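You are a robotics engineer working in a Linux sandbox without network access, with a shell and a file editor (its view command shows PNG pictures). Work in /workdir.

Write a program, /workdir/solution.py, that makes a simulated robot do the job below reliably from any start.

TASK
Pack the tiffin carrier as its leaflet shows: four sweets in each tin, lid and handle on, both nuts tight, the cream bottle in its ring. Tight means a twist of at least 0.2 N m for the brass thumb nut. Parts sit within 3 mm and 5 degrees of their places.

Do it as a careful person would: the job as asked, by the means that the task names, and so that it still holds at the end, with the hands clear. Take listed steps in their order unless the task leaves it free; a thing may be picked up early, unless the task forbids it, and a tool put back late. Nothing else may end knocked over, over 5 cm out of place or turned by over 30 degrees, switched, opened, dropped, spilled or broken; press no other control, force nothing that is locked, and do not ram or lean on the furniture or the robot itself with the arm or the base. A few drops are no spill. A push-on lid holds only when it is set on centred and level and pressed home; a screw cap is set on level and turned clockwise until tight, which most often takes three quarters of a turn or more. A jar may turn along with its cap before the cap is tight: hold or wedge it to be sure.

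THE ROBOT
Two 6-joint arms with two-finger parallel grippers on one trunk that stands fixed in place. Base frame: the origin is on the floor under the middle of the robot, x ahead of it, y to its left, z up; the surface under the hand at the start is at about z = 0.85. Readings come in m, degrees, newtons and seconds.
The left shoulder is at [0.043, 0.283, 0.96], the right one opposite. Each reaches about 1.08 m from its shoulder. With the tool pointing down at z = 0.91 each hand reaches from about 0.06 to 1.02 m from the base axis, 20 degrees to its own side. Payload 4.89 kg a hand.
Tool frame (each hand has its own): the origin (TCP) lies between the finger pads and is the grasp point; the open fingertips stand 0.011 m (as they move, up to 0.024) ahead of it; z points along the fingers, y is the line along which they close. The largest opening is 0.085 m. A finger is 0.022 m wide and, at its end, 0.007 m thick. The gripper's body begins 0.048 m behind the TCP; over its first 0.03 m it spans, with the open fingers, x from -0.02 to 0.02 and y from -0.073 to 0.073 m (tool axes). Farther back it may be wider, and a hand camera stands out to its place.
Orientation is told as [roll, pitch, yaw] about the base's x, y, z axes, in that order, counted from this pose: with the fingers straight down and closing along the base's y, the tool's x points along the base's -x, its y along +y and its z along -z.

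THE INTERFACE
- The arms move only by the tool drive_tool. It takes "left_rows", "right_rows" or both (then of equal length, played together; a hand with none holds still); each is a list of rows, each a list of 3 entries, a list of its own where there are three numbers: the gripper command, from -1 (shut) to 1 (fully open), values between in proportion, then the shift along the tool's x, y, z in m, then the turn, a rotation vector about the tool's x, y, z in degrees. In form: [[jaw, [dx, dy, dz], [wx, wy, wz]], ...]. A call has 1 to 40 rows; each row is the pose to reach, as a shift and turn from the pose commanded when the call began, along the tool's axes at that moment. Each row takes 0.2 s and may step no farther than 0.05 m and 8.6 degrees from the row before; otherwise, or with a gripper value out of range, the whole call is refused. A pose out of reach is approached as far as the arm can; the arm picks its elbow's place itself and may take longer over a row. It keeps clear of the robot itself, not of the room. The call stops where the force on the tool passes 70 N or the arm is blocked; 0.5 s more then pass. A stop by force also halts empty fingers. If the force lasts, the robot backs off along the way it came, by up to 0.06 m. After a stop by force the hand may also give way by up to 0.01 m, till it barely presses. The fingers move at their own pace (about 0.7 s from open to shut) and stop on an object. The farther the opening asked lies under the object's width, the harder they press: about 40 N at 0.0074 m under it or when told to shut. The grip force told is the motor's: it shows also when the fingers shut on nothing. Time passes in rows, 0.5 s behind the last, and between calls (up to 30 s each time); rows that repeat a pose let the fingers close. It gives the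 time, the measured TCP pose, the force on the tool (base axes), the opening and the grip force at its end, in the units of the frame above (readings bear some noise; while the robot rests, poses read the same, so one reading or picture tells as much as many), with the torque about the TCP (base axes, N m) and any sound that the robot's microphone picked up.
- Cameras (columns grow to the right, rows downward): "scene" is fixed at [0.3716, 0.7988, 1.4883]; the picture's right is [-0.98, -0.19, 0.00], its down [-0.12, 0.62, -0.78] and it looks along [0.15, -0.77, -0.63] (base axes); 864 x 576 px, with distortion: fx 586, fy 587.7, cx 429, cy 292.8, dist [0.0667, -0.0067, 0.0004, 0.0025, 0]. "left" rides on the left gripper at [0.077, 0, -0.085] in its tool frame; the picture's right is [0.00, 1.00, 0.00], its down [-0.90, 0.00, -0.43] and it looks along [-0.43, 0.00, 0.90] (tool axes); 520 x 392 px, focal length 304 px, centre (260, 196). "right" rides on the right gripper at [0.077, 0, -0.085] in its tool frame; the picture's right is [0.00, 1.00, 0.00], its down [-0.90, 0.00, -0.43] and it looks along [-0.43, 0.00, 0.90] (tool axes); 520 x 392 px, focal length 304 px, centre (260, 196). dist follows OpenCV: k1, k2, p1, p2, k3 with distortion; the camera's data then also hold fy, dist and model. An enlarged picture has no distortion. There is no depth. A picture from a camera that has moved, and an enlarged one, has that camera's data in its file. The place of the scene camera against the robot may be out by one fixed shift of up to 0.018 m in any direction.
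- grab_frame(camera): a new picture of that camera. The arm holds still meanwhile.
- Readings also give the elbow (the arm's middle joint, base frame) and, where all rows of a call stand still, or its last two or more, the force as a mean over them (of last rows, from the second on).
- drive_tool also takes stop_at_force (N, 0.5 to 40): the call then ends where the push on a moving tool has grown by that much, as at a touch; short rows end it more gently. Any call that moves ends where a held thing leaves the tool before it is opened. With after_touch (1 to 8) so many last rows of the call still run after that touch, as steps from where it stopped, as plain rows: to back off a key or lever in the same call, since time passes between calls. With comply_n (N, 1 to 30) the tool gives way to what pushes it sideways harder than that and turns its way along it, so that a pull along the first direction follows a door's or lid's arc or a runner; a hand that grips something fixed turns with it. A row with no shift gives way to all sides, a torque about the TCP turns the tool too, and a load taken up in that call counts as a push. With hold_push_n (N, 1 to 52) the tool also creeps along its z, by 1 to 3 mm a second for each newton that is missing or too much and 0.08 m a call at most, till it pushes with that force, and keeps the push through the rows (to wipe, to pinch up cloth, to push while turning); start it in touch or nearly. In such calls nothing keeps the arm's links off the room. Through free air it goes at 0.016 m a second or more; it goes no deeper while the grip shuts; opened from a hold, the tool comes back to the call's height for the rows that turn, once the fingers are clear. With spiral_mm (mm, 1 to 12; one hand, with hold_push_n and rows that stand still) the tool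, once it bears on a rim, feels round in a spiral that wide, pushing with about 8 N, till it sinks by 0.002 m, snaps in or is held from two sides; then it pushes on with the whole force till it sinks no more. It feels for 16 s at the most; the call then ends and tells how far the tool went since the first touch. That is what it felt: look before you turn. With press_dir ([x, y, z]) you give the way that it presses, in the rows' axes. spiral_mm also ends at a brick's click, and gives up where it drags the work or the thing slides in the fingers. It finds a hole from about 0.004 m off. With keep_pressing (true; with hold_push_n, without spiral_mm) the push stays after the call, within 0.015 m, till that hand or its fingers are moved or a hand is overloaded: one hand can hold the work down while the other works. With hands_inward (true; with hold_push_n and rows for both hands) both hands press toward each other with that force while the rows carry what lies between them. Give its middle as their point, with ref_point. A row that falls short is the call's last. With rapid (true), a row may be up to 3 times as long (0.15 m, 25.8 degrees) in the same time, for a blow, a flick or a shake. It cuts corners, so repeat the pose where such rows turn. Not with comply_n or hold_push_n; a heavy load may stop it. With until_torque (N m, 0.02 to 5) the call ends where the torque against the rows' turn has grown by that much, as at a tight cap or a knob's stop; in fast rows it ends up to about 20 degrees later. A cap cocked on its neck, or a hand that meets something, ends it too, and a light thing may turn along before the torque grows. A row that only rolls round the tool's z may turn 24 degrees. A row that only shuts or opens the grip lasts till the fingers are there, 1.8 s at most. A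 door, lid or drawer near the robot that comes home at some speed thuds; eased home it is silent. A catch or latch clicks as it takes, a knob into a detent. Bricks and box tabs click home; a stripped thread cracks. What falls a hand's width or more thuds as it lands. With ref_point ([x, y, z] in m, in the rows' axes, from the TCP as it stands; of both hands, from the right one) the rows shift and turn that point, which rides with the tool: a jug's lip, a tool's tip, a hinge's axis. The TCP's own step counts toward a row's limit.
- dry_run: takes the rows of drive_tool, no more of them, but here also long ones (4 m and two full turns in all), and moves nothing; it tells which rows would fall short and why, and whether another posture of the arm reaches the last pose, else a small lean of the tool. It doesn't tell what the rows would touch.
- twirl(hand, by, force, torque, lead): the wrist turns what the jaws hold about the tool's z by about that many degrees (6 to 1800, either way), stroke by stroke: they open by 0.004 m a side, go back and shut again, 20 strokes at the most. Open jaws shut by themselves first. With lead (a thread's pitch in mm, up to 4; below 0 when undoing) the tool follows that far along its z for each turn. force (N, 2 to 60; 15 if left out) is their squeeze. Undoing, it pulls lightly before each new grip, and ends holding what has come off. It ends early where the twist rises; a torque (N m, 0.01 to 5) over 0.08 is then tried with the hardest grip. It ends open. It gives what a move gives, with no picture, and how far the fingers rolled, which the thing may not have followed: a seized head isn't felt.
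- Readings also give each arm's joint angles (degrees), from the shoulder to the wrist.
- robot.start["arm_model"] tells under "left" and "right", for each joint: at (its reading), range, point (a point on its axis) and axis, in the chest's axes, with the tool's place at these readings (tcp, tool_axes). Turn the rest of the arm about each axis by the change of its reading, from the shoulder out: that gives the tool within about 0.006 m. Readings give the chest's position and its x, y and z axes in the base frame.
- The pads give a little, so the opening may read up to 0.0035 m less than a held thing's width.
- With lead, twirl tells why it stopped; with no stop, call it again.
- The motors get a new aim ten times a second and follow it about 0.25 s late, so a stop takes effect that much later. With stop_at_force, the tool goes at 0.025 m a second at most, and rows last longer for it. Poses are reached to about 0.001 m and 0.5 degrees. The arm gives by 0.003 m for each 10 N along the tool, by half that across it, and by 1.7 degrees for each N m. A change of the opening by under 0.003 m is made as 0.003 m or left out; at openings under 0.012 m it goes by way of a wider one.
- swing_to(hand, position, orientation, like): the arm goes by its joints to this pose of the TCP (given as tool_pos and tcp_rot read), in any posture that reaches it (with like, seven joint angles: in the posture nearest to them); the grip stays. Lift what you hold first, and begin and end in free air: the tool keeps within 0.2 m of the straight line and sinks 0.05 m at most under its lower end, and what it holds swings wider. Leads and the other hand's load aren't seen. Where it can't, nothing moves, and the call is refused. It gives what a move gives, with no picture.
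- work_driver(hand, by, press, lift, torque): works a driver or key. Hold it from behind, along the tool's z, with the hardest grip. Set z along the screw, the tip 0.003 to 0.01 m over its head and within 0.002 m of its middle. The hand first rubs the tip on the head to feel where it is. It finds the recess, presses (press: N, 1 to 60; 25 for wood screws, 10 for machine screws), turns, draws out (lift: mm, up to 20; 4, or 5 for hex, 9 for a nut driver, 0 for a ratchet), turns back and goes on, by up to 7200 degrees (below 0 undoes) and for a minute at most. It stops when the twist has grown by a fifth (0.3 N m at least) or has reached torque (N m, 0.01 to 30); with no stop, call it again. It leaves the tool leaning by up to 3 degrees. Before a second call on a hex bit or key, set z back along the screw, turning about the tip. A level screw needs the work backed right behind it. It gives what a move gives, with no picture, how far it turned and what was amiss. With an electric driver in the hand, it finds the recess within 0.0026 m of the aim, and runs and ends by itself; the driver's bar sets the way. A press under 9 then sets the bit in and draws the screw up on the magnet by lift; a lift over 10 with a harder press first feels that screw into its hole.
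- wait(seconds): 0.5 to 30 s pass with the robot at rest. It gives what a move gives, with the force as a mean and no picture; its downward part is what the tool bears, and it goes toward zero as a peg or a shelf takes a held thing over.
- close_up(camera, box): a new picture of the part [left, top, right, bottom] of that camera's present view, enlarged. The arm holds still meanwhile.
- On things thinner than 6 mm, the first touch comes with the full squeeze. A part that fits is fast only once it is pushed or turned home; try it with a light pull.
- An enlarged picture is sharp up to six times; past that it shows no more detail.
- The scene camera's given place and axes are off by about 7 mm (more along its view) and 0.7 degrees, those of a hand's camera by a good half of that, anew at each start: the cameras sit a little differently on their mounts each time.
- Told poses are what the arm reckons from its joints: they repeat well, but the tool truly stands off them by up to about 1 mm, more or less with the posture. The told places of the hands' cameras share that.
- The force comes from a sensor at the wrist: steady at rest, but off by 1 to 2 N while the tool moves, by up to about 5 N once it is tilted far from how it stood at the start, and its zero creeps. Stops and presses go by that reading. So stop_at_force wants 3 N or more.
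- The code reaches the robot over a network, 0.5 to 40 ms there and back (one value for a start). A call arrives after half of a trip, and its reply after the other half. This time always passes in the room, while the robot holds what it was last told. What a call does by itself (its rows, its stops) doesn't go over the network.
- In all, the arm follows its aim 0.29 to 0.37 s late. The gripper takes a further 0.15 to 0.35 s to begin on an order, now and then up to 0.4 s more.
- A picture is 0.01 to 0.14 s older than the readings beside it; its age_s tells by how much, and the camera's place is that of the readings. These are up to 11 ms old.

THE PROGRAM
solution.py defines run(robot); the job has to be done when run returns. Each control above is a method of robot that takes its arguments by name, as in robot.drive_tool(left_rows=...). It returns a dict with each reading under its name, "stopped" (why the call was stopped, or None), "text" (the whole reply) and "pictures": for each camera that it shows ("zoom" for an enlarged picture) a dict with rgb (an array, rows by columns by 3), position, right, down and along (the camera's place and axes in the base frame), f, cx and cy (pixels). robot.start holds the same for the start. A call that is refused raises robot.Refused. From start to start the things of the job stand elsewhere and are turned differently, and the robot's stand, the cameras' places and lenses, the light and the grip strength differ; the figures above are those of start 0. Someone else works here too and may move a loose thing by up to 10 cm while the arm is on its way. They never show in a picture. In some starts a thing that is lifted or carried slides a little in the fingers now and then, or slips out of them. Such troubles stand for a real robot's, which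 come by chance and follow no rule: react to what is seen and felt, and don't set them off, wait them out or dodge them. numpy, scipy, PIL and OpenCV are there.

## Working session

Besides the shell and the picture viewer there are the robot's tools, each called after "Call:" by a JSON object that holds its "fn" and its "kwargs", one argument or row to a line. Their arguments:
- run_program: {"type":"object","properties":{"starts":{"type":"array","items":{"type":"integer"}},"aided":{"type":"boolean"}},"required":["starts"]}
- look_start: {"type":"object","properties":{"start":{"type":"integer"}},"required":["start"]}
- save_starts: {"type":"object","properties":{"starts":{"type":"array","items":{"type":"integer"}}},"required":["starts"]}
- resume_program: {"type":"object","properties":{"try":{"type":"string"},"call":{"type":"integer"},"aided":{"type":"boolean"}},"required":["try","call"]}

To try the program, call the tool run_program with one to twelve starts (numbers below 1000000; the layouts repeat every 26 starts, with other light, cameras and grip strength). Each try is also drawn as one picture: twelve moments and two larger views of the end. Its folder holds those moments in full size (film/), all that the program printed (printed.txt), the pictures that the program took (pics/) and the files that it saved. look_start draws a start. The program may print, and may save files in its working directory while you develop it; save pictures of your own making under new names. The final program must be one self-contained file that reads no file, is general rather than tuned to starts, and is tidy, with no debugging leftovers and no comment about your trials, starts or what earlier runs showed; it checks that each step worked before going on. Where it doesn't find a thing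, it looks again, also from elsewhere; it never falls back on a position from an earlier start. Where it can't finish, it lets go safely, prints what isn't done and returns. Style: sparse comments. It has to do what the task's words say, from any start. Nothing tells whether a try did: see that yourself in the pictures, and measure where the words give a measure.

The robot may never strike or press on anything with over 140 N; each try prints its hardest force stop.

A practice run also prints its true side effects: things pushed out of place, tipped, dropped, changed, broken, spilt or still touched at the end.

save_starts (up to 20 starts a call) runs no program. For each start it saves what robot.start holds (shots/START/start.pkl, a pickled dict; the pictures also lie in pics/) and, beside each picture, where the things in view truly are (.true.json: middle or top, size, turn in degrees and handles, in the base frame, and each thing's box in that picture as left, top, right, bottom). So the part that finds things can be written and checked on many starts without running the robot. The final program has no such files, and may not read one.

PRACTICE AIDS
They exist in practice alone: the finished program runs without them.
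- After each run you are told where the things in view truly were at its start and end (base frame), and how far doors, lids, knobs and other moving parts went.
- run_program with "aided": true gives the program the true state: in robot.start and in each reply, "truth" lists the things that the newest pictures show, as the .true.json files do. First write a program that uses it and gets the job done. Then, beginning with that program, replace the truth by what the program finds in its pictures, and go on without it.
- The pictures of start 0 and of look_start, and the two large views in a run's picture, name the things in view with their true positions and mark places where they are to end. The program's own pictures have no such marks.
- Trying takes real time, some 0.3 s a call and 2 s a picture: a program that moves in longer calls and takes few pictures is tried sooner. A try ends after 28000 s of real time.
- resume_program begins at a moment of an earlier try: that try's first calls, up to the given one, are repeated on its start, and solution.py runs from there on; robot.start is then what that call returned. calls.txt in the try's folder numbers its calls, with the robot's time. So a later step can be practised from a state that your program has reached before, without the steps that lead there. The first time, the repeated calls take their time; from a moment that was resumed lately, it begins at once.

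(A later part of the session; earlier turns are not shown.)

```bash
cd /workdir; cat src/50_job*
```

```text
# ---------------------------------------------------------------- handling

DETOUR = 100
PATIENCE = 14
SNUG, TIGHT = 0.1, 0.28
NUDGES = [0, 0] + [1.1 * MM * heading(yaw) for yaw in (0, 180, 60, 240, 120, 300)]


def all_round(pose, step=5):
    return [pose.spun(yaw) for yaw in range(0, 360, step)]


class Handler(Cell):
    """Finds, takes and sets down loose things."""

    def __init__(self, robot):
        super().__init__(robot)
        self.misses, self.refused = collections.Counter(), robot.Refused

    def tightness(self, arm, pose, opening, obstacles):
        """A penalty for lack of room, at this pose and on the way up from it."""
        low = pose(corners(gripper_boxes(opening)))
        if (low[:, 2] < np.where(self.board.inset(low) > -2 * MM, BOARD, TABLE) + 2.5 * MM).any():
            return np.inf
        least = ROOMY
        starts = [pose, pose.backed(0.04)] if tilt_of(-pose.axis) > 2 else [pose]
        for rise, start in itertools.product(np.arange(0, self.carrier.height + 0.03 - pose.p[2], 0.025), starts):
            least = min(least, arm.clearance(start.raised(rise), opening, obstacles))
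            if least < 1.2 * MM:
                return np.inf
        return 12 * np.log(ROOMY / least)

    def best_seat(self, arm, load, hold, seats, rise):
        """Of the poses (in base axes) that the load may take, the one that suits the arm best, with its cost."""
        obstacles, to_tool = self.obstacles(seats[0].p), load.pose.inverse()
        options = [(arm.effort((seat @ to_tool).raised(rise)) + arm.effort(seat @ to_tool) / 4, seat) for seat in seats]
        return cheapest(options, lambda seat: self.tightness(arm, seat @ to_tool, self.release_opening(load.kind, hold), obstacles),
                        lambda seat: arm.manages(seat @ to_tool))

    @staticmethod
    def release_opening(kind, hold):
        return hold.width + (5 if kind.small else 12) * MM

    def best_hold(self, arm, thing, seats, rise):
        obstacles = self.obstacles(thing.middle, without=thing)

        def penalty(hold):
            tight = self.tightness(arm, hold.pose, hold.open, obstacles)
            if thing.kind.small or tight == np.inf:
                return tight
            load = Thing(thing.kind, hold.pose.inverse() @ thing.pose)
            return tight + min(self.best_seat(arm, load, hold, seats, rise)[0], DETOUR)

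        options = [(hold.cost + arm.effort(hold.pose.backed(0.05)), hold) for hold in thing.kind.holds(thing.pose)]
        cost, hold = cheapest(options, penalty, lambda hold: arm.manages(hold.pose))
        if thing.kind.small:
            cost += min(DETOUR, *(arm.effort(Pose(seat.p + (rise + 0.03) * UP, DOWN)) for seat in seats[::len(seats) // 2]))
        return cost, hold

    def inspect(self, arm, thing):
        """Looks closely at a thing and corrects what is known of it. Returns whether it is there."""
        views = self.circle_round(arm, thing.middle, thing.kind.radius + 25 * MM, without=thing)
        if thing.kind.small:
            found = identify(thing.pose.p, views, self.stances(thing.pose.p), reach=12 * MM)
            thing.kind, thing.pose, thing.score = found.kind, found.pose, found.score
            return thing.score > 0.27
        thing.pose, thing.score = fit_large(thing.kind.shape, thing.pose, views, (4, 4, 2, 2, 2, 5))
        return thing.score > 0.5

    def sure(self, kind):
        return [thing for thing in self.loose if thing.kind is kind and thing.score > LIKELY]

    def candidates(self, kind):
        """What to take, as (thing, kind): things of this kind, else what crowds them, else things that may be of it."""
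        sure = sorted(self.sure(kind), key=lambda thing: thing.pose.tilt - 20 * thing.score)
        crowd = [(min(norm((thing.middle - other.middle) * LEVEL) for other in sure), thing)
                 for thing in self.loose if sure and thing.kind.small and thing.kind is not kind and thing.score > LIKELY]
        doubtful = [thing for thing in self.loose if kind.small and thing.score <= LIKELY]
        doubtful.sort(key=lambda thing: -thing.score - 0.1 * (thing.kind is kind))
        return ([(thing, kind) for thing in sure]
                + [(thing, thing.kind) for distance, thing in sorted(crowd, key=lambda entry: entry[0]) if distance < 0.1]
                + [(thing, kind) for thing in doubtful[:6]])

    def seek(self, candidates, seats, rise):
        """The first candidate that proves to be of its kind and can be taken, with the arm and the hold for it."""
        for thing, kind in candidates:
            plans = [(self.best_hold(arm, thing, seats, rise)[0], arm) for arm in self.arms]
            cost, arm = min(plans, key=lambda plan: plan[0])
            if cost == np.inf:
                arm = self.nearer_arm(thing.middle)
            expected = thing.score > LIKELY
            if expected and not kind.soft:
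                self.carrier.measure(self.sight_carrier(arm))
            if not self.inspect(arm, thing):
                self.loose.remove(thing)
                if expected:
                    raise Trouble(f'the {kind.name} is no longer there')
            elif thing.kind is kind:
                for taker in sorted(self.arms, key=lambda each: self.best_hold(each, thing, seats, rise)[0] - 25 * (each is arm)):
                    self.park(taker.other)
                    hold = self.best_hold(taker, thing, seats, rise)[1]
                    if hold:
                        return taker, thing, hold
        raise Trouble('the next part was not found where it can be taken')

    def nearer_arm(self, point):
        return min(self.arms, key=lambda arm: norm(arm.base - point) + 0.05 * arm.parked)

    def sight_carrier(self, arm, count=3):
        top = self.carrier.top_pose
        target = vec(*top.p[:2], (top.p[2] + BOARD + ROD_TOP) / 2)
        views = []
        for back, side in ((0.13, 0.09), (0.06, 0), (0.13, -0.09))[::3 - count or 1]:
            if self.view_from(arm, target, vec(target[0] - back, target[1] + side * arm.sign, self.carrier.height + 0.17)):
                views.append(arm.look_at(target, 0.115))
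        return views

    def close_in(self, arm, thing, hold):
        """Brings the open fingers round a thing, aiming by a last look. Returns where the thing was seen."""
        kind = thing.kind
        self.go(arm, hold.pose.backed(0.04), hold.open)
        view = arm.look_at(thing.middle, kind.radius + 12 * MM)
        if kind.small:
            found = best_guess(kind, [(thing.pose, 1, (1.5, 1.5, 0.3, 0.3, 0.3, 0.3))], [view], lattice(4 * MM))
            pose, there = found.pose, found.score > 0.14
        else:
            pose, share = fit(kind.shape, thing.pose, [view], (1.5, 1.5, 0.5, 0.3, 0.3, 1), (3, 1.5, 0.8))
            there = share > 0.4
        if not there:
            raise Trouble(f'the {kind.name} is no longer there')
        goal = pose @ thing.pose.inverse() @ hold.pose
        if goal.backed(0.04).gap(arm.pose)[0] > 0.8 * MM:
            arm.move(goal.backed(0.03))
        if arm.touch(goal) and goal.gap(arm.pose)[0] > 3 * MM:
            arm.move(goal.backed(0.04))
            raise Trouble(f'the fingers met something at the {kind.name}')
        return pose

    def pick(self, arm, thing, hold):
        kind, pose = thing.kind, self.close_in(arm, thing, hold)
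        self.loose.remove(thing)
        arm.take(kind, pose, hold, 0.4 * MM * min(self.misses[kind], 2))
        arm.move(arm.lowered_to_reach(arm.aim.raised(0.06), arm.aim.p[2] + 0.02), step=0.02)
        try:
            arm.regard_load()
        except Trouble:
            self.misses[kind] += 1
            raise

    def let_go(self, arm):
        """Opens the fingers a little and draws them back. Returns the thing as it was left."""
        thing = Thing(arm.load.kind, arm.pose @ arm.load.pose)
        arm.grip(max(self.release_opening(thing.kind, arm.hold), arm.opening + 4 * MM))
        arm.load = None
        arm.move(arm.aim.backed(0.04), step=0.015)
        return thing

    def free_spots(self, arm, radius):
        cells = GRID[::5, ::5].reshape(-1, 3) + BOARD * UP
        cells = cells[self.board.inset(cells) > 75 * MM]
        taken = np.vstack([self.carrier.body] + [thing.body for thing in self.loose])
        space = cKDTree(taken[:, :2]).query(cells[:, :2])[0] - radius
        merit = np.minimum(space, 0.05) - 0.08 * norm(cells - self.board.pose(vec(-0.05, -0.05 * arm.sign, 0)))
        spots = []
        for k in np.argsort(-merit):
            if space[k] > 8 * MM and all(norm(cells[k] - spot) > 0.05 for spot in spots) and len(spots) < 6:
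                spots.append(cells[k])
        return spots

    def set_aside(self, arm):
        """Sets the load down on a free part of the board: upright if the arm can, else lying ready to be stood up."""
        kind = arm.load.kind
        stances = [[UP]]
        if kind.small:
            stances += [[turn(heading(yaw) * tilt) @ UP for yaw in range(0, 360, 30)] for tilt in range(5, kind.steady + 1, 5)]
            stances += [[turn(vec(tilt, 0, 0)) @ UP for tilt in (slope, -slope)] for slope in (86, 94, 100)]
        for axes, lift, spot in itertools.product(stances, (0, 3 * MM, 6 * MM), self.free_spots(arm, kind.radius)):
            poses = [Pose(spot + UP * (lift + (kind.shape.depth(axis) if kind.small else 0)), turn(lean_of(axis))) for axis in axes]
            seat = self.best_seat(arm, arm.load, arm.hold, [q for pose in poses for q in all_round(pose, 15)], 0.05)[1]
            if seat:
                break
        else:
            raise Trouble(f'there is no room to set the {kind.name} down')
        self.go(arm, (seat @ arm.load.pose.inverse()).raised(0.03))
        with contextlib.suppress(Trouble):
            arm.regard_load()
        tool = seat @ arm.load.pose.inverse()
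        arm.touch(tool.raised(BOARD - MM - tool(arm.load.body)[:, 2].min()), step=3 * MM)
        self.loose.append(self.let_go(arm))

    def empty_hands(self):
        for arm in self.arms:
            if arm.load and not arm.empty():
                self.set_aside(arm)
            arm.load = None


# ---------------------------------------------------------------- the job

class Packer(Handler):
    def next_step(self):
        """The part that the leaflet asks for next, the poses it may end in, the height to come from and how to put it there."""
        carrier = self.carrier
        count = len(carrier.layers) - 1
        if carrier.free_slots:
            return carrier.filling, all_round(self.slot_pose(carrier.free_slots[0])), 45 * MM, self.put_sweet
        if count < 5:
            kind = (TINS + [COVER, YOKE])[count]
            return kind, all_round(carrier.pose.raised(kind.seat), 180), ROD_TOP + 8 * MM - kind.eyelet - kind.seat, self.put_layer
        if carrier.bare_rods:
            seats = [q for side in carrier.bare_rods for q in all_round(self.nut_pose(side), 15)]
            return THUMB_NUT, seats, 15 * MM, self.put_nut
        return CREAM, all_round(self.bottle_pose(), 15), 35 * MM, self.put_bottle

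    def slot_pose(self, slot):
        return self.carrier.top_pose @ Pose(vec(*slot, 9) * MM + UP * self.carrier.filling.shape.height / 2)

    def nut_pose(self, side):
        return self.carrier.pose @ Pose([side * ROD, 0, ROD_TOP + NUT.height / 2])

    def bottle_pose(self):
        return self.carrier.pose @ Pose(vec(0, 92.3, 7.5) * MM + UP * BOTTLE.height / 2)

    def advance(self):
        """Packs the next part, or brings it or whatever lies in its way to a better place."""
        if not self.carrier.bare_rods and not self.carrier.tight:
            return self.tighten_nuts()
        kind, seats, rise, _ = self.next_step()
        strays = [(thing, thing.kind) for thing in self.loose if thing.score > POSSIBLE and self.carrier.carries(thing)]
        arm, thing, hold = self.seek(strays[:1] or self.candidates(kind), seats, rise)
        self.pick(arm, thing, hold)
        _, seats, rise, put = self.next_step()
        ready = thing.kind is kind and not (kind.small and (thing.pose.tilt > 4 or not arm.holds_squarely()))
        seat = self.best_seat(arm, arm.load, hold, seats, rise)[1] if ready and not strays else None
        if seat is None:
            self.set_aside(arm)
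        else:
            put(arm, seat, rise)

    def recover(self):
        """Empties the hands and looks everything over again; a part that is missed may have landed in its place."""
        self.empty_hands()
        self.survey()
        kind, arm = self.next_step()[0], self.nearer_arm(self.carrier.pose.p)
        if self.carrier.top.kind is YOKE:
            self.check_nuts(arm)
        if len(self.sure(kind)) < len(self.carrier.free_slots):
            self.check_sweets(arm, SLOTS)
        if not self.sure(kind):
            with contextlib.suppress(Trouble):
                if kind is CREAM:
                    self.check_bottle(arm)
                elif not kind.small:
                    self.check_layer(arm, kind)

    def missing(self):
        carrier = self.carrier
        layers = (TINS + [COVER, YOKE])[len(carrier.layers) - 1:]
        sweets = len(carrier.free_slots) + 4 * sum(kind in TINS for kind in layers)
        return ([kind.name for kind in layers] + ['sweet'] * sweets + ['nut'] * len(carrier.bare_rods)
                + ['tightening'] * (not carrier.tight) + [CREAM.name] * (carrier.bottle is None))

    def work(self):
        """Goes on as long as the job gets nearer to its end."""
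        fewest, stalled, unsure = np.inf, 0, True
        while self.missing() and stalled < PATIENCE:
            try:
                if not all(arm.calibrated for arm in self.arms):
                    self.prepare()
                if unsure:
                    self.recover()
                unsure = False
                if self.missing():
                    self.advance()
            except (Trouble, self.refused) as trouble:
                print('Looking again:', trouble)
                unsure = True
            stalled = 0 if len(self.missing()) < fewest else stalled + 1
            fewest = min(fewest, len(self.missing()))

    def retire(self):
        with contextlib.suppress(Trouble, self.refused):
            self.empty_hands()
        for arm in self.arms:
            with contextlib.suppress(Trouble, self.refused):
                self.park(arm)

    def guide(self, arm, seat):
        """A function that gives the tool's pose for the load at a height over its seat, as both were last seen."""
        local = self.carrier.pose.inverse() @ seat
        return lambda height, shift=0: (self.carrier.pose @ local).raised(height).shifted(shift) @ arm.load.pose.inverse()

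    def put_layer(self, arm, seat, rise):
        carrier, kind, tool = self.carrier, arm.load.kind, self.guide(arm, seat)
        self.go(arm, arm.lowered_to_reach(tool(rise + 20 * MM), tool(rise).p[2]))
        for shift in NUDGES:
            arm.regard_load()
            view = arm.look_at(carrier.pose(UP * 0.12), 0.15)
            if view.sees(carrier.top_pose(carrier.outline().table[:, :3])).mean() > 0.12:
                carrier.measure([view], (1, 1, 0.3, 0.1, 0.1, 0.3), 0.3)
            arm.move(tool(rise, shift))
            if not arm.touch(tool(rise - 17 * MM, shift), step=2 * MM):
                break
            arm.move(tool(rise, shift))
        else:
            raise Trouble(f'the {kind.name} does not go on the rods')
        for shift in NUDGES[:2] + NUDGES:
            if not arm.touch(tool(-6 * MM, shift), force=5):
                raise Trouble(f'nothing bears the {kind.name}')
            height = arm.pose.p[2] - tool(0).p[2]
            if height < 2 * MM:
                break
            arm.move(tool(height + 2 * MM, shift))
        else:
            raise Trouble(f'the {kind.name} sticks on the rods')
        self.let_go(arm)
        self.check_layer(arm, kind)

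    def check_layer(self, arm, kind):
        """Counts a layer as packed if it is seen on its seat, and else as loose."""
        carrier, views = self.carrier, self.sight_carrier(arm)
        seat = carrier.pose.raised(kind.seat)
        pose, share = fit(kind.shape, seat, views, (2, 2, 3, 2, 2, 2), (5, 2.5, 1.2))
        if share < 0.45:
            raise Trouble(f'the {kind.name} is not on the carrier')
        if abs(pose.p[2] - seat.p[2]) > 2.5 * MM or pose.tilt > 2.5:
            self.loose.append(Thing(kind, pose))
        else:
            carrier.layers.append(Thing(kind, carrier.pose.inverse() @ pose))
            carrier.sweets = {}
            carrier.measure(views)

    def put_sweet(self, arm, seat, rise):
        carrier, kind = self.carrier, arm.load.kind
        local = carrier.top_pose.inverse() @ seat

        def tool(height):
            return (carrier.top_pose @ local).raised(height) @ arm.load.pose.inverse()

        self.go(arm, arm.lowered_to_reach(tool(0).at_height(carrier.height + 0.05), tool(rise).p[2]))
        for height in (25 * MM, 12 * MM):
            arm.regard_load()
            carrier.measure([arm.look_at(carrier.top_pose(UP * 0.03), 0.08)], (2, 2, 0.3, 0.1, 0.1, 1))
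            arm.move(tool(height), step=0.03)
        arm.touch(tool(0.5 * MM), step=2 * MM)
        self.let_go(arm)
        carrier.sweets[carrier.free_slots[0]] = Thing(kind, local)
        self.check_sweets(arm, list(carrier.sweets))

    def check_sweets(self, arm, slots):
        """Notes which of these rings hold an upright sweet. If one does not, looks for a sweet adrift in the tin."""
        carrier, views = self.carrier, []
        kind, target = carrier.filling, carrier.top_pose(UP * 0.025)
        for back, side in ((0.02, 0.04), (0.08, -0.04)):
            if self.view_from(arm, target, vec(target[0] - back, target[1] - side * arm.sign, carrier.height + 0.12)):
                views.append(arm.look_at(target, 0.07))
        carrier.measure(views, (2, 2, 0.5, 0.2, 0.2, 1))
        carrier.sweets = {}
        for slot in slots:
            seat = self.slot_pose(slot)
            found = best_guess(kind, [(seat, 1, (2, 2, 1.5, 5, 5, 0.1))], views, lattice(4 * MM))
            in_ring = norm((found.pose.p - seat.p) * LEVEL) < 3 * MM and found.pose.tilt < 7
            if found.score > POSSIBLE and in_ring and topped(found, views):
                carrier.sweets[slot] = Thing(kind, carrier.top_pose.inverse() @ seat)
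        if len(carrier.sweets) < len(slots):
            views = [view.without(carrier.top_pose(sweet.body) for sweet in carrier.sweets.values()) for view in views]
            spots = [self.slot_pose(slot).p for slot in carrier.free_slots + [(0, 0)]]
            found = [identify(spot, views, self.stances(spot), [kind], 16 * MM) for spot in spots]
            found = [thing for thing in found if thing.score > POSSIBLE and (thing.pose.tilt > 13 or topped(thing, views))]
            self.loose += sorted(found, key=lambda thing: -thing.score)[:1]

    def put_nut(self, arm, seat, rise):
        """Runs a nut down until it nearly bears; tightened alone, it would lever the lid up."""
        carrier, tool = self.carrier, self.guide(arm, seat)
        side = int(np.sign(carrier.pose.local(seat.p)[0]))
        self.go(arm, arm.lowered_to_reach(tool(0.05), tool(rise).p[2]))
        arm.regard_load()
        carrier.measure([arm.look_at(carrier.pose(vec(side * 0.04, 0, 0.17)), 0.11)], (2, 2, 0.3, 0.1, 0.1, 1), 0.3)
        for _ in range(4):
            arm.move(tool(rise))
            arm.regard_load()
            view = arm.look_at(carrier.pose(vec(side * ROD, 0, 0.17)), 0.025)
            carrier.pose, _ = fit(rods_outline(165, [side]), carrier.pose, [view], (1, 1, 0.2, 0.01, 0.01, 0.01), (2, 1))
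            arm.move(tool(4 * MM))
            met = arm.touch(tool(-12 * MM), force=4, step=2 * MM)
            if met and arm.pose.p[2] > tool(-3.5 * MM).p[2]:
                arm.feel_for_hole()
            if met and arm.pose.p[2] < tool(-3.5 * MM).p[2]:
                break
        else:
            raise Trouble('the nut does not go on the rod')
        arm.twirl(1700, SNUG)
        self.let_go(arm)
        carrier.nuts[side] = Thing(THUMB_NUT, Pose([side * ROD, 0, NUT_SEAT + NUT.height / 2]))
        self.check_nuts(arm)
        if side not in carrier.nuts:
            raise Trouble('the nut is not on its rod')

    def check_nuts(self, arm):
        """Notes which rods bear a nut, and how high it sits."""
        carrier, views = self.carrier, self.sight_carrier(arm)
        carrier.measure(views, (4, 4, 1.5, 1, 1, 5))
        for side in (1, -1):
            guess = self.nut_pose(side).raised(NUT_SEAT - ROD_TOP), 1, (1.5, 1.5, 3, 1, 1, 0.1)
            found = best_guess(THUMB_NUT, [guess], views, np.outer(np.arange(-4, 9, 2) * MM, UP))
            carrier.nuts[side] = Thing(THUMB_NUT, carrier.pose.inverse() @ found.pose)
            if found.score < 0.2:
                del carrier.nuts[side]
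                carrier.tight = False

    def close_in_on_nut(self, arm, side, lean):
        """Brings the open fingers round a nut on its rod, with the hand leaning outwards."""
        nut = Thing(THUMB_NUT, Pose(self.carrier.pose(self.carrier.nuts[side].pose.p)))
        across = self.carrier.pose.R[:, 1] * side
        approach = turn(across * lean) @ -UP
        closings = [across] if lean else map(heading, range(0, 360, 10))
        holds = [Hold(pinch(nut.pose.p, closing, approach, (8 if lean else 3) * MM, 27 * MM), 27, 11, 0, 0) for closing in closings]
        self.close_in(arm, nut, min(holds, key=lambda hold: arm.effort(hold.pose.backed(0.05))))

    @contextlib.contextmanager
    def steadied(self, arm, side):
        """Keeps the carrier from turning, with the fingers loosely round one nut."""
        self.close_in_on_nut(arm, side, 45)
        arm.grip(30.5 * MM)
        arm.steadying = True
        try:
            yield
        finally:
            arm.steadying = False
            arm.grip(38 * MM)
            arm.move(arm.aim.backed(0.04), step=0.015)

    def turn_nut(self, side, torque):
        """Returns how far the nut turned, and whether it then resisted the torque."""
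        arm = max(self.arms, key=lambda arm: arm.sign * side * self.carrier.pose.R[1, 0])
        with self.steadied(arm.other, -side):
            self.close_in_on_nut(arm, side, 0)
            outcome = arm.twirl(900, torque)
            arm.move(arm.aim.backed(0.04), step=0.015)
        self.check_nuts(arm)
        return outcome

    def tighten_nuts(self):
        """Tightens the nuts in turn, gently at first, until neither gives any more."""
        carrier, firm = self.carrier, 0
        order = sorted(carrier.nuts, key=lambda side: -carrier.nuts[side].pose.p[2])
        for torque, side in zip([SNUG] * 2 + [TIGHT] * 6, itertools.cycle(order)):
            rolled, met = self.turn_nut(side, torque)
            firm = (firm * (rolled < 25) + 1) * (met and torque == TIGHT)
            if firm == 2 or carrier.bare_rods:
                break
        gaps = [nut.pose.p[2] - NUT.height / 2 - NUT_SEAT for nut in carrier.nuts.values()]
        carrier.tight = firm == len(gaps) == 2 and max(gaps) < 2.5 * MM and carrier.top.pose.tilt < 2.5
        if not carrier.tight:
            raise Trouble('the nuts are not tight')

    def put_bottle(self, arm, seat, rise):
        carrier, tool = self.carrier, self.guide(arm, seat)
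        self.go(arm, arm.lowered_to_reach(tool(0.19), tool(rise).p[2]))
        for height in (rise + 15 * MM, rise):
            arm.regard_load()
            view = arm.look_at(carrier.pose(vec(0, 92.3, 25) * MM), 0.04)
            carrier.pose, share = fit(Outline(BOTTLE_RING), carrier.pose, [view], (2, 2, 0.3, 0.01, 0.01, 0.01))
            if share < 0.4:
                raise Trouble('the ring is not where it was')
            arm.move(tool(height), step=0.03)
        for shift in NUDGES[1:]:
            arm.move(tool(28 * MM, shift))
            arm.touch(tool(-6 * MM, shift), step=3 * MM)
            if arm.pose.p[2] < tool(6 * MM).p[2]:
                break
        else:
            raise Trouble('the bottle does not go into its ring')
        self.let_go(arm)
        self.check_bottle(arm)

    def check_bottle(self, arm):
        seat = self.bottle_pose()
        found = best_guess(CREAM, [(seat, 1, (2, 2, 3, 3, 3, 0.1))], self.circle_round(arm, seat.p, 0.06), lattice(2 * MM))
        if found.score < 0.2 or norm(found.pose.p - seat.p) > 4 * MM:
            raise Trouble('the bottle is not in its ring')
        self.carrier.bottle = Thing(CREAM, self.carrier.pose.inverse() @ found.pose)


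def run(robot):
    packer = Packer(robot)
    packer.work()
    packer.retire()
    missing = collections.Counter(packer.missing())
    print('Not done: ' + ', '.join(f'{count} x {name}' for name, count in missing.items()) if missing else 'The carrier is packed.')
```

```bash
cd /workdir; cat src/00_head.py src/10_shapes.py
```

```text
"""Packs the tiffin carrier: tins, sweets, lid, handle, nuts and bottle, guided by the hand cameras."""
import collections
import contextlib
import copy
import itertools
import re

import cv2
import numpy as np
from scipy.linalg import block_diag
from scipy.ndimage import gaussian_filter1d, maximum_filter
from scipy.spatial import cKDTree
from scipy.spatial.transform import Rotation

MM = 0.001
TABLE = 0.850
BOARD = 0.858
UP = np.array([0.0, 0.0, 1.0])
LEVEL = np.array([1.0, 1.0, 0.0])
DOWN = np.diag([-1.0, 1.0, -1.0])
PICTURE = np.array([520, 392])
CAMERA_AT = np.array([0.077, 0.0, -0.085])
CAMERA_AXES = np.array([[0, -0.90317, -0.42928], [1, 0, 0], [0, -0.42928, 0.90317]])


class Trouble(Exception):
    """A step did not work."""


# ---------------------------------------------------------------- geometry

def vec(*values):
    return np.array(values, float)


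def norm(v):
    return np.linalg.norm(v, axis=-1)


def unit(v):
    return v / (norm(v)[..., None] + 1e-12)


def turn(rotvec):
    return Rotation.from_rotvec(rotvec, degrees=True).as_matrix()


def turn_vector(R):
    return Rotation.from_matrix(R).as_rotvec(degrees=True)


def turn_onto(a, b):
    return turn(unit(np.cross(a, b)) * np.degrees(np.arccos(np.clip(a @ b, -1, 1))))


def spin(yaw):
    return turn([0, 0, yaw])


def heading(yaw):
    return vec(np.cos(np.radians(yaw)), np.sin(np.radians(yaw)), 0)


def bearing(v):
    return np.degrees(np.arctan2(v[1], v[0]))


def wrap(angle, period=360):
    return (angle + period / 2) % period - period / 2


def tilt_of(axis):
    return np.degrees(np.arccos(np.clip(axis[2], -1, 1)))


def lean_of(axis):
    """The rotation vector that tips the vertical onto this axis."""
    return unit(np.cross(UP, axis) + [1e-9, 0, 0]) * tilt_of(axis)


def tool_axes(yaw, lean=(0, 0, 0)):
    return turn(lean) @ spin(yaw) @ DOWN


def yaw_and_lean(R):
    lean = lean_of(-R[:, 2])
    return bearing(-(turn(-lean) @ R)[:, 0]), lean


class Pose:
    def __init__(self, p, R=np.eye(3)):
        self.p, self.R = np.array(p, float), np.array(R, float)

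    def __matmul__(self, other):
        return Pose(self.p + self.R @ other.p, self.R @ other.R)

    def __call__(self, points):
        return points @ self.R.T + self.p

    def local(self, points):
        return (points - self.p) @ self.R

    def inverse(self):
        return Pose(-self.p @ self.R, self.R.T)

    def shifted(self, shift):
        return Pose(self.p + shift, self.R)

    def raised(self, height):
        return self.shifted(UP * height)

    def at_height(self, z):
        return self.raised(z - self.p[2])

    def backed(self, distance):
        return self.shifted(-self.R[:, 2] * distance)

    def spun(self, yaw):
        return Pose(self.p, self.R @ spin(yaw))

    def gap(self, other):
        return norm(other.p - self.p), norm(turn_vector(self.R.T @ other.R))

    @property
    def axis(self):
        return self.R[:, 2]

    @property
    def tilt(self):
        return tilt_of(self.axis)

    @property
    def yaw(self):
        return bearing(self.R[:, 0])


MOUNT = Pose(CAMERA_AT, CAMERA_AXES)


def correction(six):
    return Pose(six[:3], Rotation.from_rotvec(six[3:]).as_matrix())


# ---------------------------------------------------------------- shapes (millimetres, from each thing's own base)

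EDGE_CUES = ('any', 'blue', 'gold', 'steel', 'dark')


def curve(points, tangent, normal, cue, foot=0, radius=0):
    table = np.zeros((len(points), 12))
    table[:, :3], table[:, 3:6], table[:, 6:9] = points * MM, tangent, normal
    table[:, 9:] = EDGE_CUES.index(cue), foot * MM, radius * MM
    return table


def circle(centre, radius, count, cue='any', side=1, foot=0, span=(0, 360)):
    """A level edge; its cue colour lies inside (side 1) or outside (side -1). A wall reaches foot below it."""
    angle = np.radians(span[0] + (np.arange(count) + 0.5) / count * (span[1] - span[0]))
    radial = np.column_stack([np.cos(angle), np.sin(angle), 0 * angle])
    return curve(vec(*centre) + radius * radial, np.cross(UP, radial), side * radial, cue, foot)


def line(a, b, count, normal, cue='any', radius=0):
    a, b = vec(*a), vec(*b)
    return curve(a + (np.arange(count)[:, None] + 0.5) / count * (b - a), unit(b - a), normal, cue, radius=radius)


def bar(a, b, count, radius, cue='any'):
    return np.vstack([line(a, b, count, (0, 0, 0), cue, side * radius) for side in (1, -1)])


def both_ends(*curves):
    half = np.vstack(curves)
    other = half.copy()
    other[:, [0, 1, 3, 4, 6, 7]] *= -1
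    return np.vstack([half, other])


class Outline:
    """The edges of a large part. hides tells which points the part itself covers."""

    def __init__(self, *curves, hides=None):
        self.table, self.hides = np.vstack(curves), hides

    def edges(self, eye):
        points, tangent, normal = self.table[:, :3], self.table[:, 3:6], self.table[:, 6:9]
        cue, foot, radius = self.table[:, 9:].T
        across = unit(np.cross(tangent, eye - points))
        wall_shows = ((eye - points) * normal).sum(1) > 0
        points = points + radius[:, None] * across - (foot * wall_shows)[:, None] * UP
        normal = normal + np.sign(radius)[:, None] * across
        shown = np.ones(len(points), bool) if self.hides is None else ~self.hides(points, eye)
        return points, tangent, normal, cue.astype(int), shown


def crossing(points, eye, z):
    return points + (eye - points) * ((z - points[:, 2]) / (eye[2] - points[:, 2]))[:, None]


def tin_hides(points, eye):
    at_rim = norm(crossing(points, eye, 48 * MM)[:, :2])
    return (points[:, 2] < 40 * MM) & np.where(points[:, 2] < 20 * MM, at_rim > 57 * MM, at_rim < 64 * MM)


def handle_hides(points, eye):
    at_grip = crossing(points, eye, 50 * MM)
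    return (points[:, 2] < 30 * MM) & (abs(at_grip[:, 0]) < 36 * MM) & (abs(at_grip[:, 1]) < 11 * MM)


def lugs(z, radius=9.0):
    return both_ends(circle((75, 0, z), 4, 16), circle((75, 0, z), radius, 16, span=(-120, 120)))


def tin_outline(slots):
    rings = [circle((x, y, 13.8), r, 20, 'gold', side, 5) for x, y in slots for r, side in ((18.8, 1), (16.6, -1))]
    return Outline(TIN_RIM, lugs(38.2), *rings, hides=tin_hides)


def rods_outline(low, sides):
    return Outline(*(bar((75 * side, 0, low), (75 * side, 0, 173), 16, 3) for side in sides),
                   *(circle((75 * side, 0, 174.5), 2.6, 12) for side in sides))


ROD, ROD_TOP, NUT_SEAT, PITCH = 75 * MM, 175 * MM, 162.4 * MM, 1 * MM
SLOTS = [(x, y) for y in (-24.5, 24.5) for x in (24.5, -24.5)]
TIN_RIM = np.vstack([circle((0, 0, 46.7), 62.3, 72, 'blue'), circle((0, 0, 46.8), 59.5, 72, 'blue', -1)])
TIN = tin_outline(SLOTS)
TIN_LUGS, LID_LUGS = Outline(lugs(38.2), hides=tin_hides), Outline(lugs(9.5))
LID = Outline(circle((0, 0, 7.8), 62.4, 60, 'blue'), circle((0, 0, 9.7), 59.1, 48, 'dark', -1),
              circle((0, 0, 19.8), 24.9, 28, 'dark'), circle((0, 0, 19.8), 22.5, 28, 'dark', -1), lugs(9.5))
HANDLE = Outline(lugs(16.2, 9.6), bar((-29, 0, 51), (29, 0, 51), 8, 7.9),
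                 both_ends(line((-68, 8.9, 15.7), (68, 8.9, 15.7), 14, (0, 1, 0)),
                           line((32.8, -4, 15.7), (32.8, 4, 15.7), 8, (1, 0, 0)),
                           line((30, -4, 56), (30, 4, 56), 8, (-1, 0, 0), 'steel')), hides=handle_hides)
HANDLE_ON_LID = Outline(HANDLE.table, circle((0, 0, -1.7), 62.4, 60, 'blue'), hides=handle_hides)
BOTTLE_RING = np.vstack([circle((0, 92.3, 25.7), 20.2, 24), circle((0, 92.3, 25.7), 16.3, 24)])
FRAME = Outline(both_ends(circle((0, 0, 6), 63, 30, span=(12, 168)), line((63, 11.5, 6), (86, 11.5, 6), 6, (0, 1, 0)),
                          line((63, -11.5, 6), (86, -11.5, 6), 6, (0, -1, 0)), line((86.5, -10, 6), (86.5, 10, 6), 6, (1, 0, 0))),
                BOTTLE_RING)
BOARD_HALF = vec(165, 400) * MM
BOARD_EDGE = Outline(both_ends(line((165, -400, 0), (165, 400, 0), 80, (1, 0, 0), 'gold'),
                               line((-165, 400, 0), (165, 400, 0), 40, (0, 1, 0), 'gold')))


class Lathe:
    """A small round part, given by its profile (radius, height) from the bottom up. Its origin is its middle.

    Of the profile's corners, rims show wherever they are seen and brows only in outline, as do the faces in walls."""

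    def __init__(self, profile, rims, brows, walls):
        self.profile = np.array(profile) * MM
        self.height, self.radius = self.profile[-1, 1], self.profile[:, 0].max()
        self.profile[:, 1] -= self.height / 2
        self.rims, self.brows, self.walls, self.strain = rims, brows, walls, np.eye(3)
        self.slope = unit(np.diff(self.profile, axis=0))
        self.core = np.maximum.accumulate(self.profile[:, 1]) * 0.95, self.profile[:, 0]
        spread = [self.face(k, np.arange(16) * np.pi / 8, np.tile([0.35, 0.7], 8)) for k in range(len(self.slope))]
        points, normal = np.array(spread).transpose(1, 0, 2, 3)
        self.samples = points, normal, norm(points[..., :2]) * norm(np.diff(self.profile, axis=0))[:, None] / MM ** 2

    def face(self, k, angle, share):
        """Points on face k, with their outward normals."""
        r, z = (self.profile[k] + np.outer(share + 0 * angle, self.profile[k + 1] - self.profile[k])).T
        radial = np.column_stack([np.cos(angle), np.sin(angle), 0 * angle])
        return r[:, None] * radial + z[:, None] * UP, self.slope[k, 1] * radial - self.slope[k, 0] * UP

    def edges(self, eye):
        parts = []
        for k in self.rims + self.brows:
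            angle = np.linspace(0, 2 * np.pi, int(self.profile[k, 0] / MM * 2), endpoint=False)
            (points, upper), (_, lower) = self.face(k, angle, 0), self.face(k - 1, angle, 1)
            above, below = (((eye - points) * normal).sum(1) > 0 for normal in (upper, lower))
            parts.append((points, unit(np.cross(UP, points)), above | below if k in self.rims else above ^ below))
        for k in self.walls:
            (r, z), (dr, dz) = self.profile[k], self.slope[k]
            graze = (dz * r + dr * (eye[2] - z)) / (dz * norm(eye[:2]) + 1e-9)
            count = int(norm(self.profile[k + 1] - self.profile[k]) / MM / 3 * min(norm(unit(eye)[:2]) + 0.2, 1)) + 1
            angle = np.radians(bearing(eye)) + np.arccos(np.clip(graze, -1, 1)) * np.repeat([1, -1], count)
            points = self.face(k, angle, np.tile((np.arange(count) + 0.5) / count, 2))[0]
            parts.append((points, dr * unit(points * LEVEL) + dz * UP, np.full(2 * count, abs(graze) < 0.85)))
        points, tangent, shown = map(np.concatenate, zip(*parts))
        shown &= ~self.hides(points, eye)
        points, tangent = points @ self.strain, tangent @ self.strain
        return points, tangent, unit(np.cross(tangent, eye - points)), np.zeros(len(points), int), shown

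    def hides(self, points, eye):
        ray = points + unit(eye - points) * vec(2, 5, 9, 14).reshape((-1,) + (1,) * points.ndim) * MM
        return (norm(ray[..., :2]) < np.interp(ray[..., 2], *self.core, 0, 0) - MM).any(0)

    def skin(self, eye):
        """Points on each face, with the area that each stands for as seen from eye."""
        points, normal, area = self.samples
        return points @ self.strain, np.maximum((unit(eye - points) * normal).sum(-1), 0) * area * ~self.hides(points, eye)

    def depth(self, axis):
        """How far the part reaches below its middle when its axis stands so."""
        return np.max(self.profile[:, 0] * norm(axis[:2]) - self.profile[:, 1] * axis[2])


SWEET = Lathe([(0, 0), (14.7, 2), (16.5, 19), (11, 24.5), (0, 26)], rims=[1, 2], brows=[], walls=[1, 2])
PUDDING = Lathe([(0, 0), (14.7, 2), (16.7, 19), (15.5, 18), (0, 20)], rims=[1, 3], brows=[], walls=[1])
NUT = Lathe([(0, 0), (3.1, 0), (7.9, 0), (7.9, 4.6), (13.6, 4.6), (13.6, 15), (7.5, 18.5), (0, 20)],
            rims=[1, 2, 4, 5], brows=[6], walls=[2, 4, 5])
BOTTLE = Lathe([(0, 0), (15, 0), (15, 50), (10.25, 61.5), (10.25, 73), (0, 73)], rims=[1, 4], brows=[], walls=[1, 3])

ROUND = Outline(circle((0, 0, 15), 14, 24), circle((0, 0, 17), 16.5, 24))


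def spaced(low, high, step=5):
    return np.linspace(low, high, int(abs(high - low) / step) + 2)


def turned(profile, x=0, y=0):
    """Points on the surface that a profile (radius, height) sweeps about an upright axis."""
    rings = [a + share * (b - a) for a, b in zip(np.array(profile[:-1]), np.array(profile[1:]))
             for share in np.linspace(0, 1, int(norm(b - a) / 5) + 2)]
    return MM * np.array([(x + r * np.cos(a), y + r * np.sin(a), z) for r, z in rings
                          for a in np.linspace(0, 2 * np.pi, int(1.5 * r) + 4, endpoint=False)])


def block(*ranges, step=5):
    return MM * np.array(list(itertools.product(*(spaced(*span, step) for span in ranges))))


def lug_solids(low, high):
    return [turned([(9.5, low), (9.5, high), (4, high)], x) for x in (75, -75)]


TIN_SOLIDS = [np.vstack([turned([(62.4, 0), (62.4, 48), (59.5, 48), (59.5, 14)])]
                        + [turned([(18.8, 13.8), (16.6, 13.8)], x, y) for x, y in SLOTS])] + lug_solids(35, 38.2)
LID_SOLIDS = [turned([(62.4, 0), (62.4, 9.7), (25, 9.7)]), turned([(25, 9.7), (25, 19.8), (0, 19.8)])] + lug_solids(6, 9.5)
HANDLE_SOLIDS = [block((-68, 68), (-9, 9), (12, 16)), block((-33, 33), (-8, 8), (43, 58)),
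                 block((31, 33), (-7, 7), (16, 43)), block((-33, -31), (-7, 7), (16, 43))] + lug_solids(0, 16.2)
FRAME_SOLIDS = [turned([(63, 0), (63, 6)]), turned([(20.2, 0), (20.2, 25.7), (16.3, 25.7)], 0, 92.3),
                turned([(3, 6), (3, 175)], 75), turned([(3, 6), (3, 175)], -75)]
```

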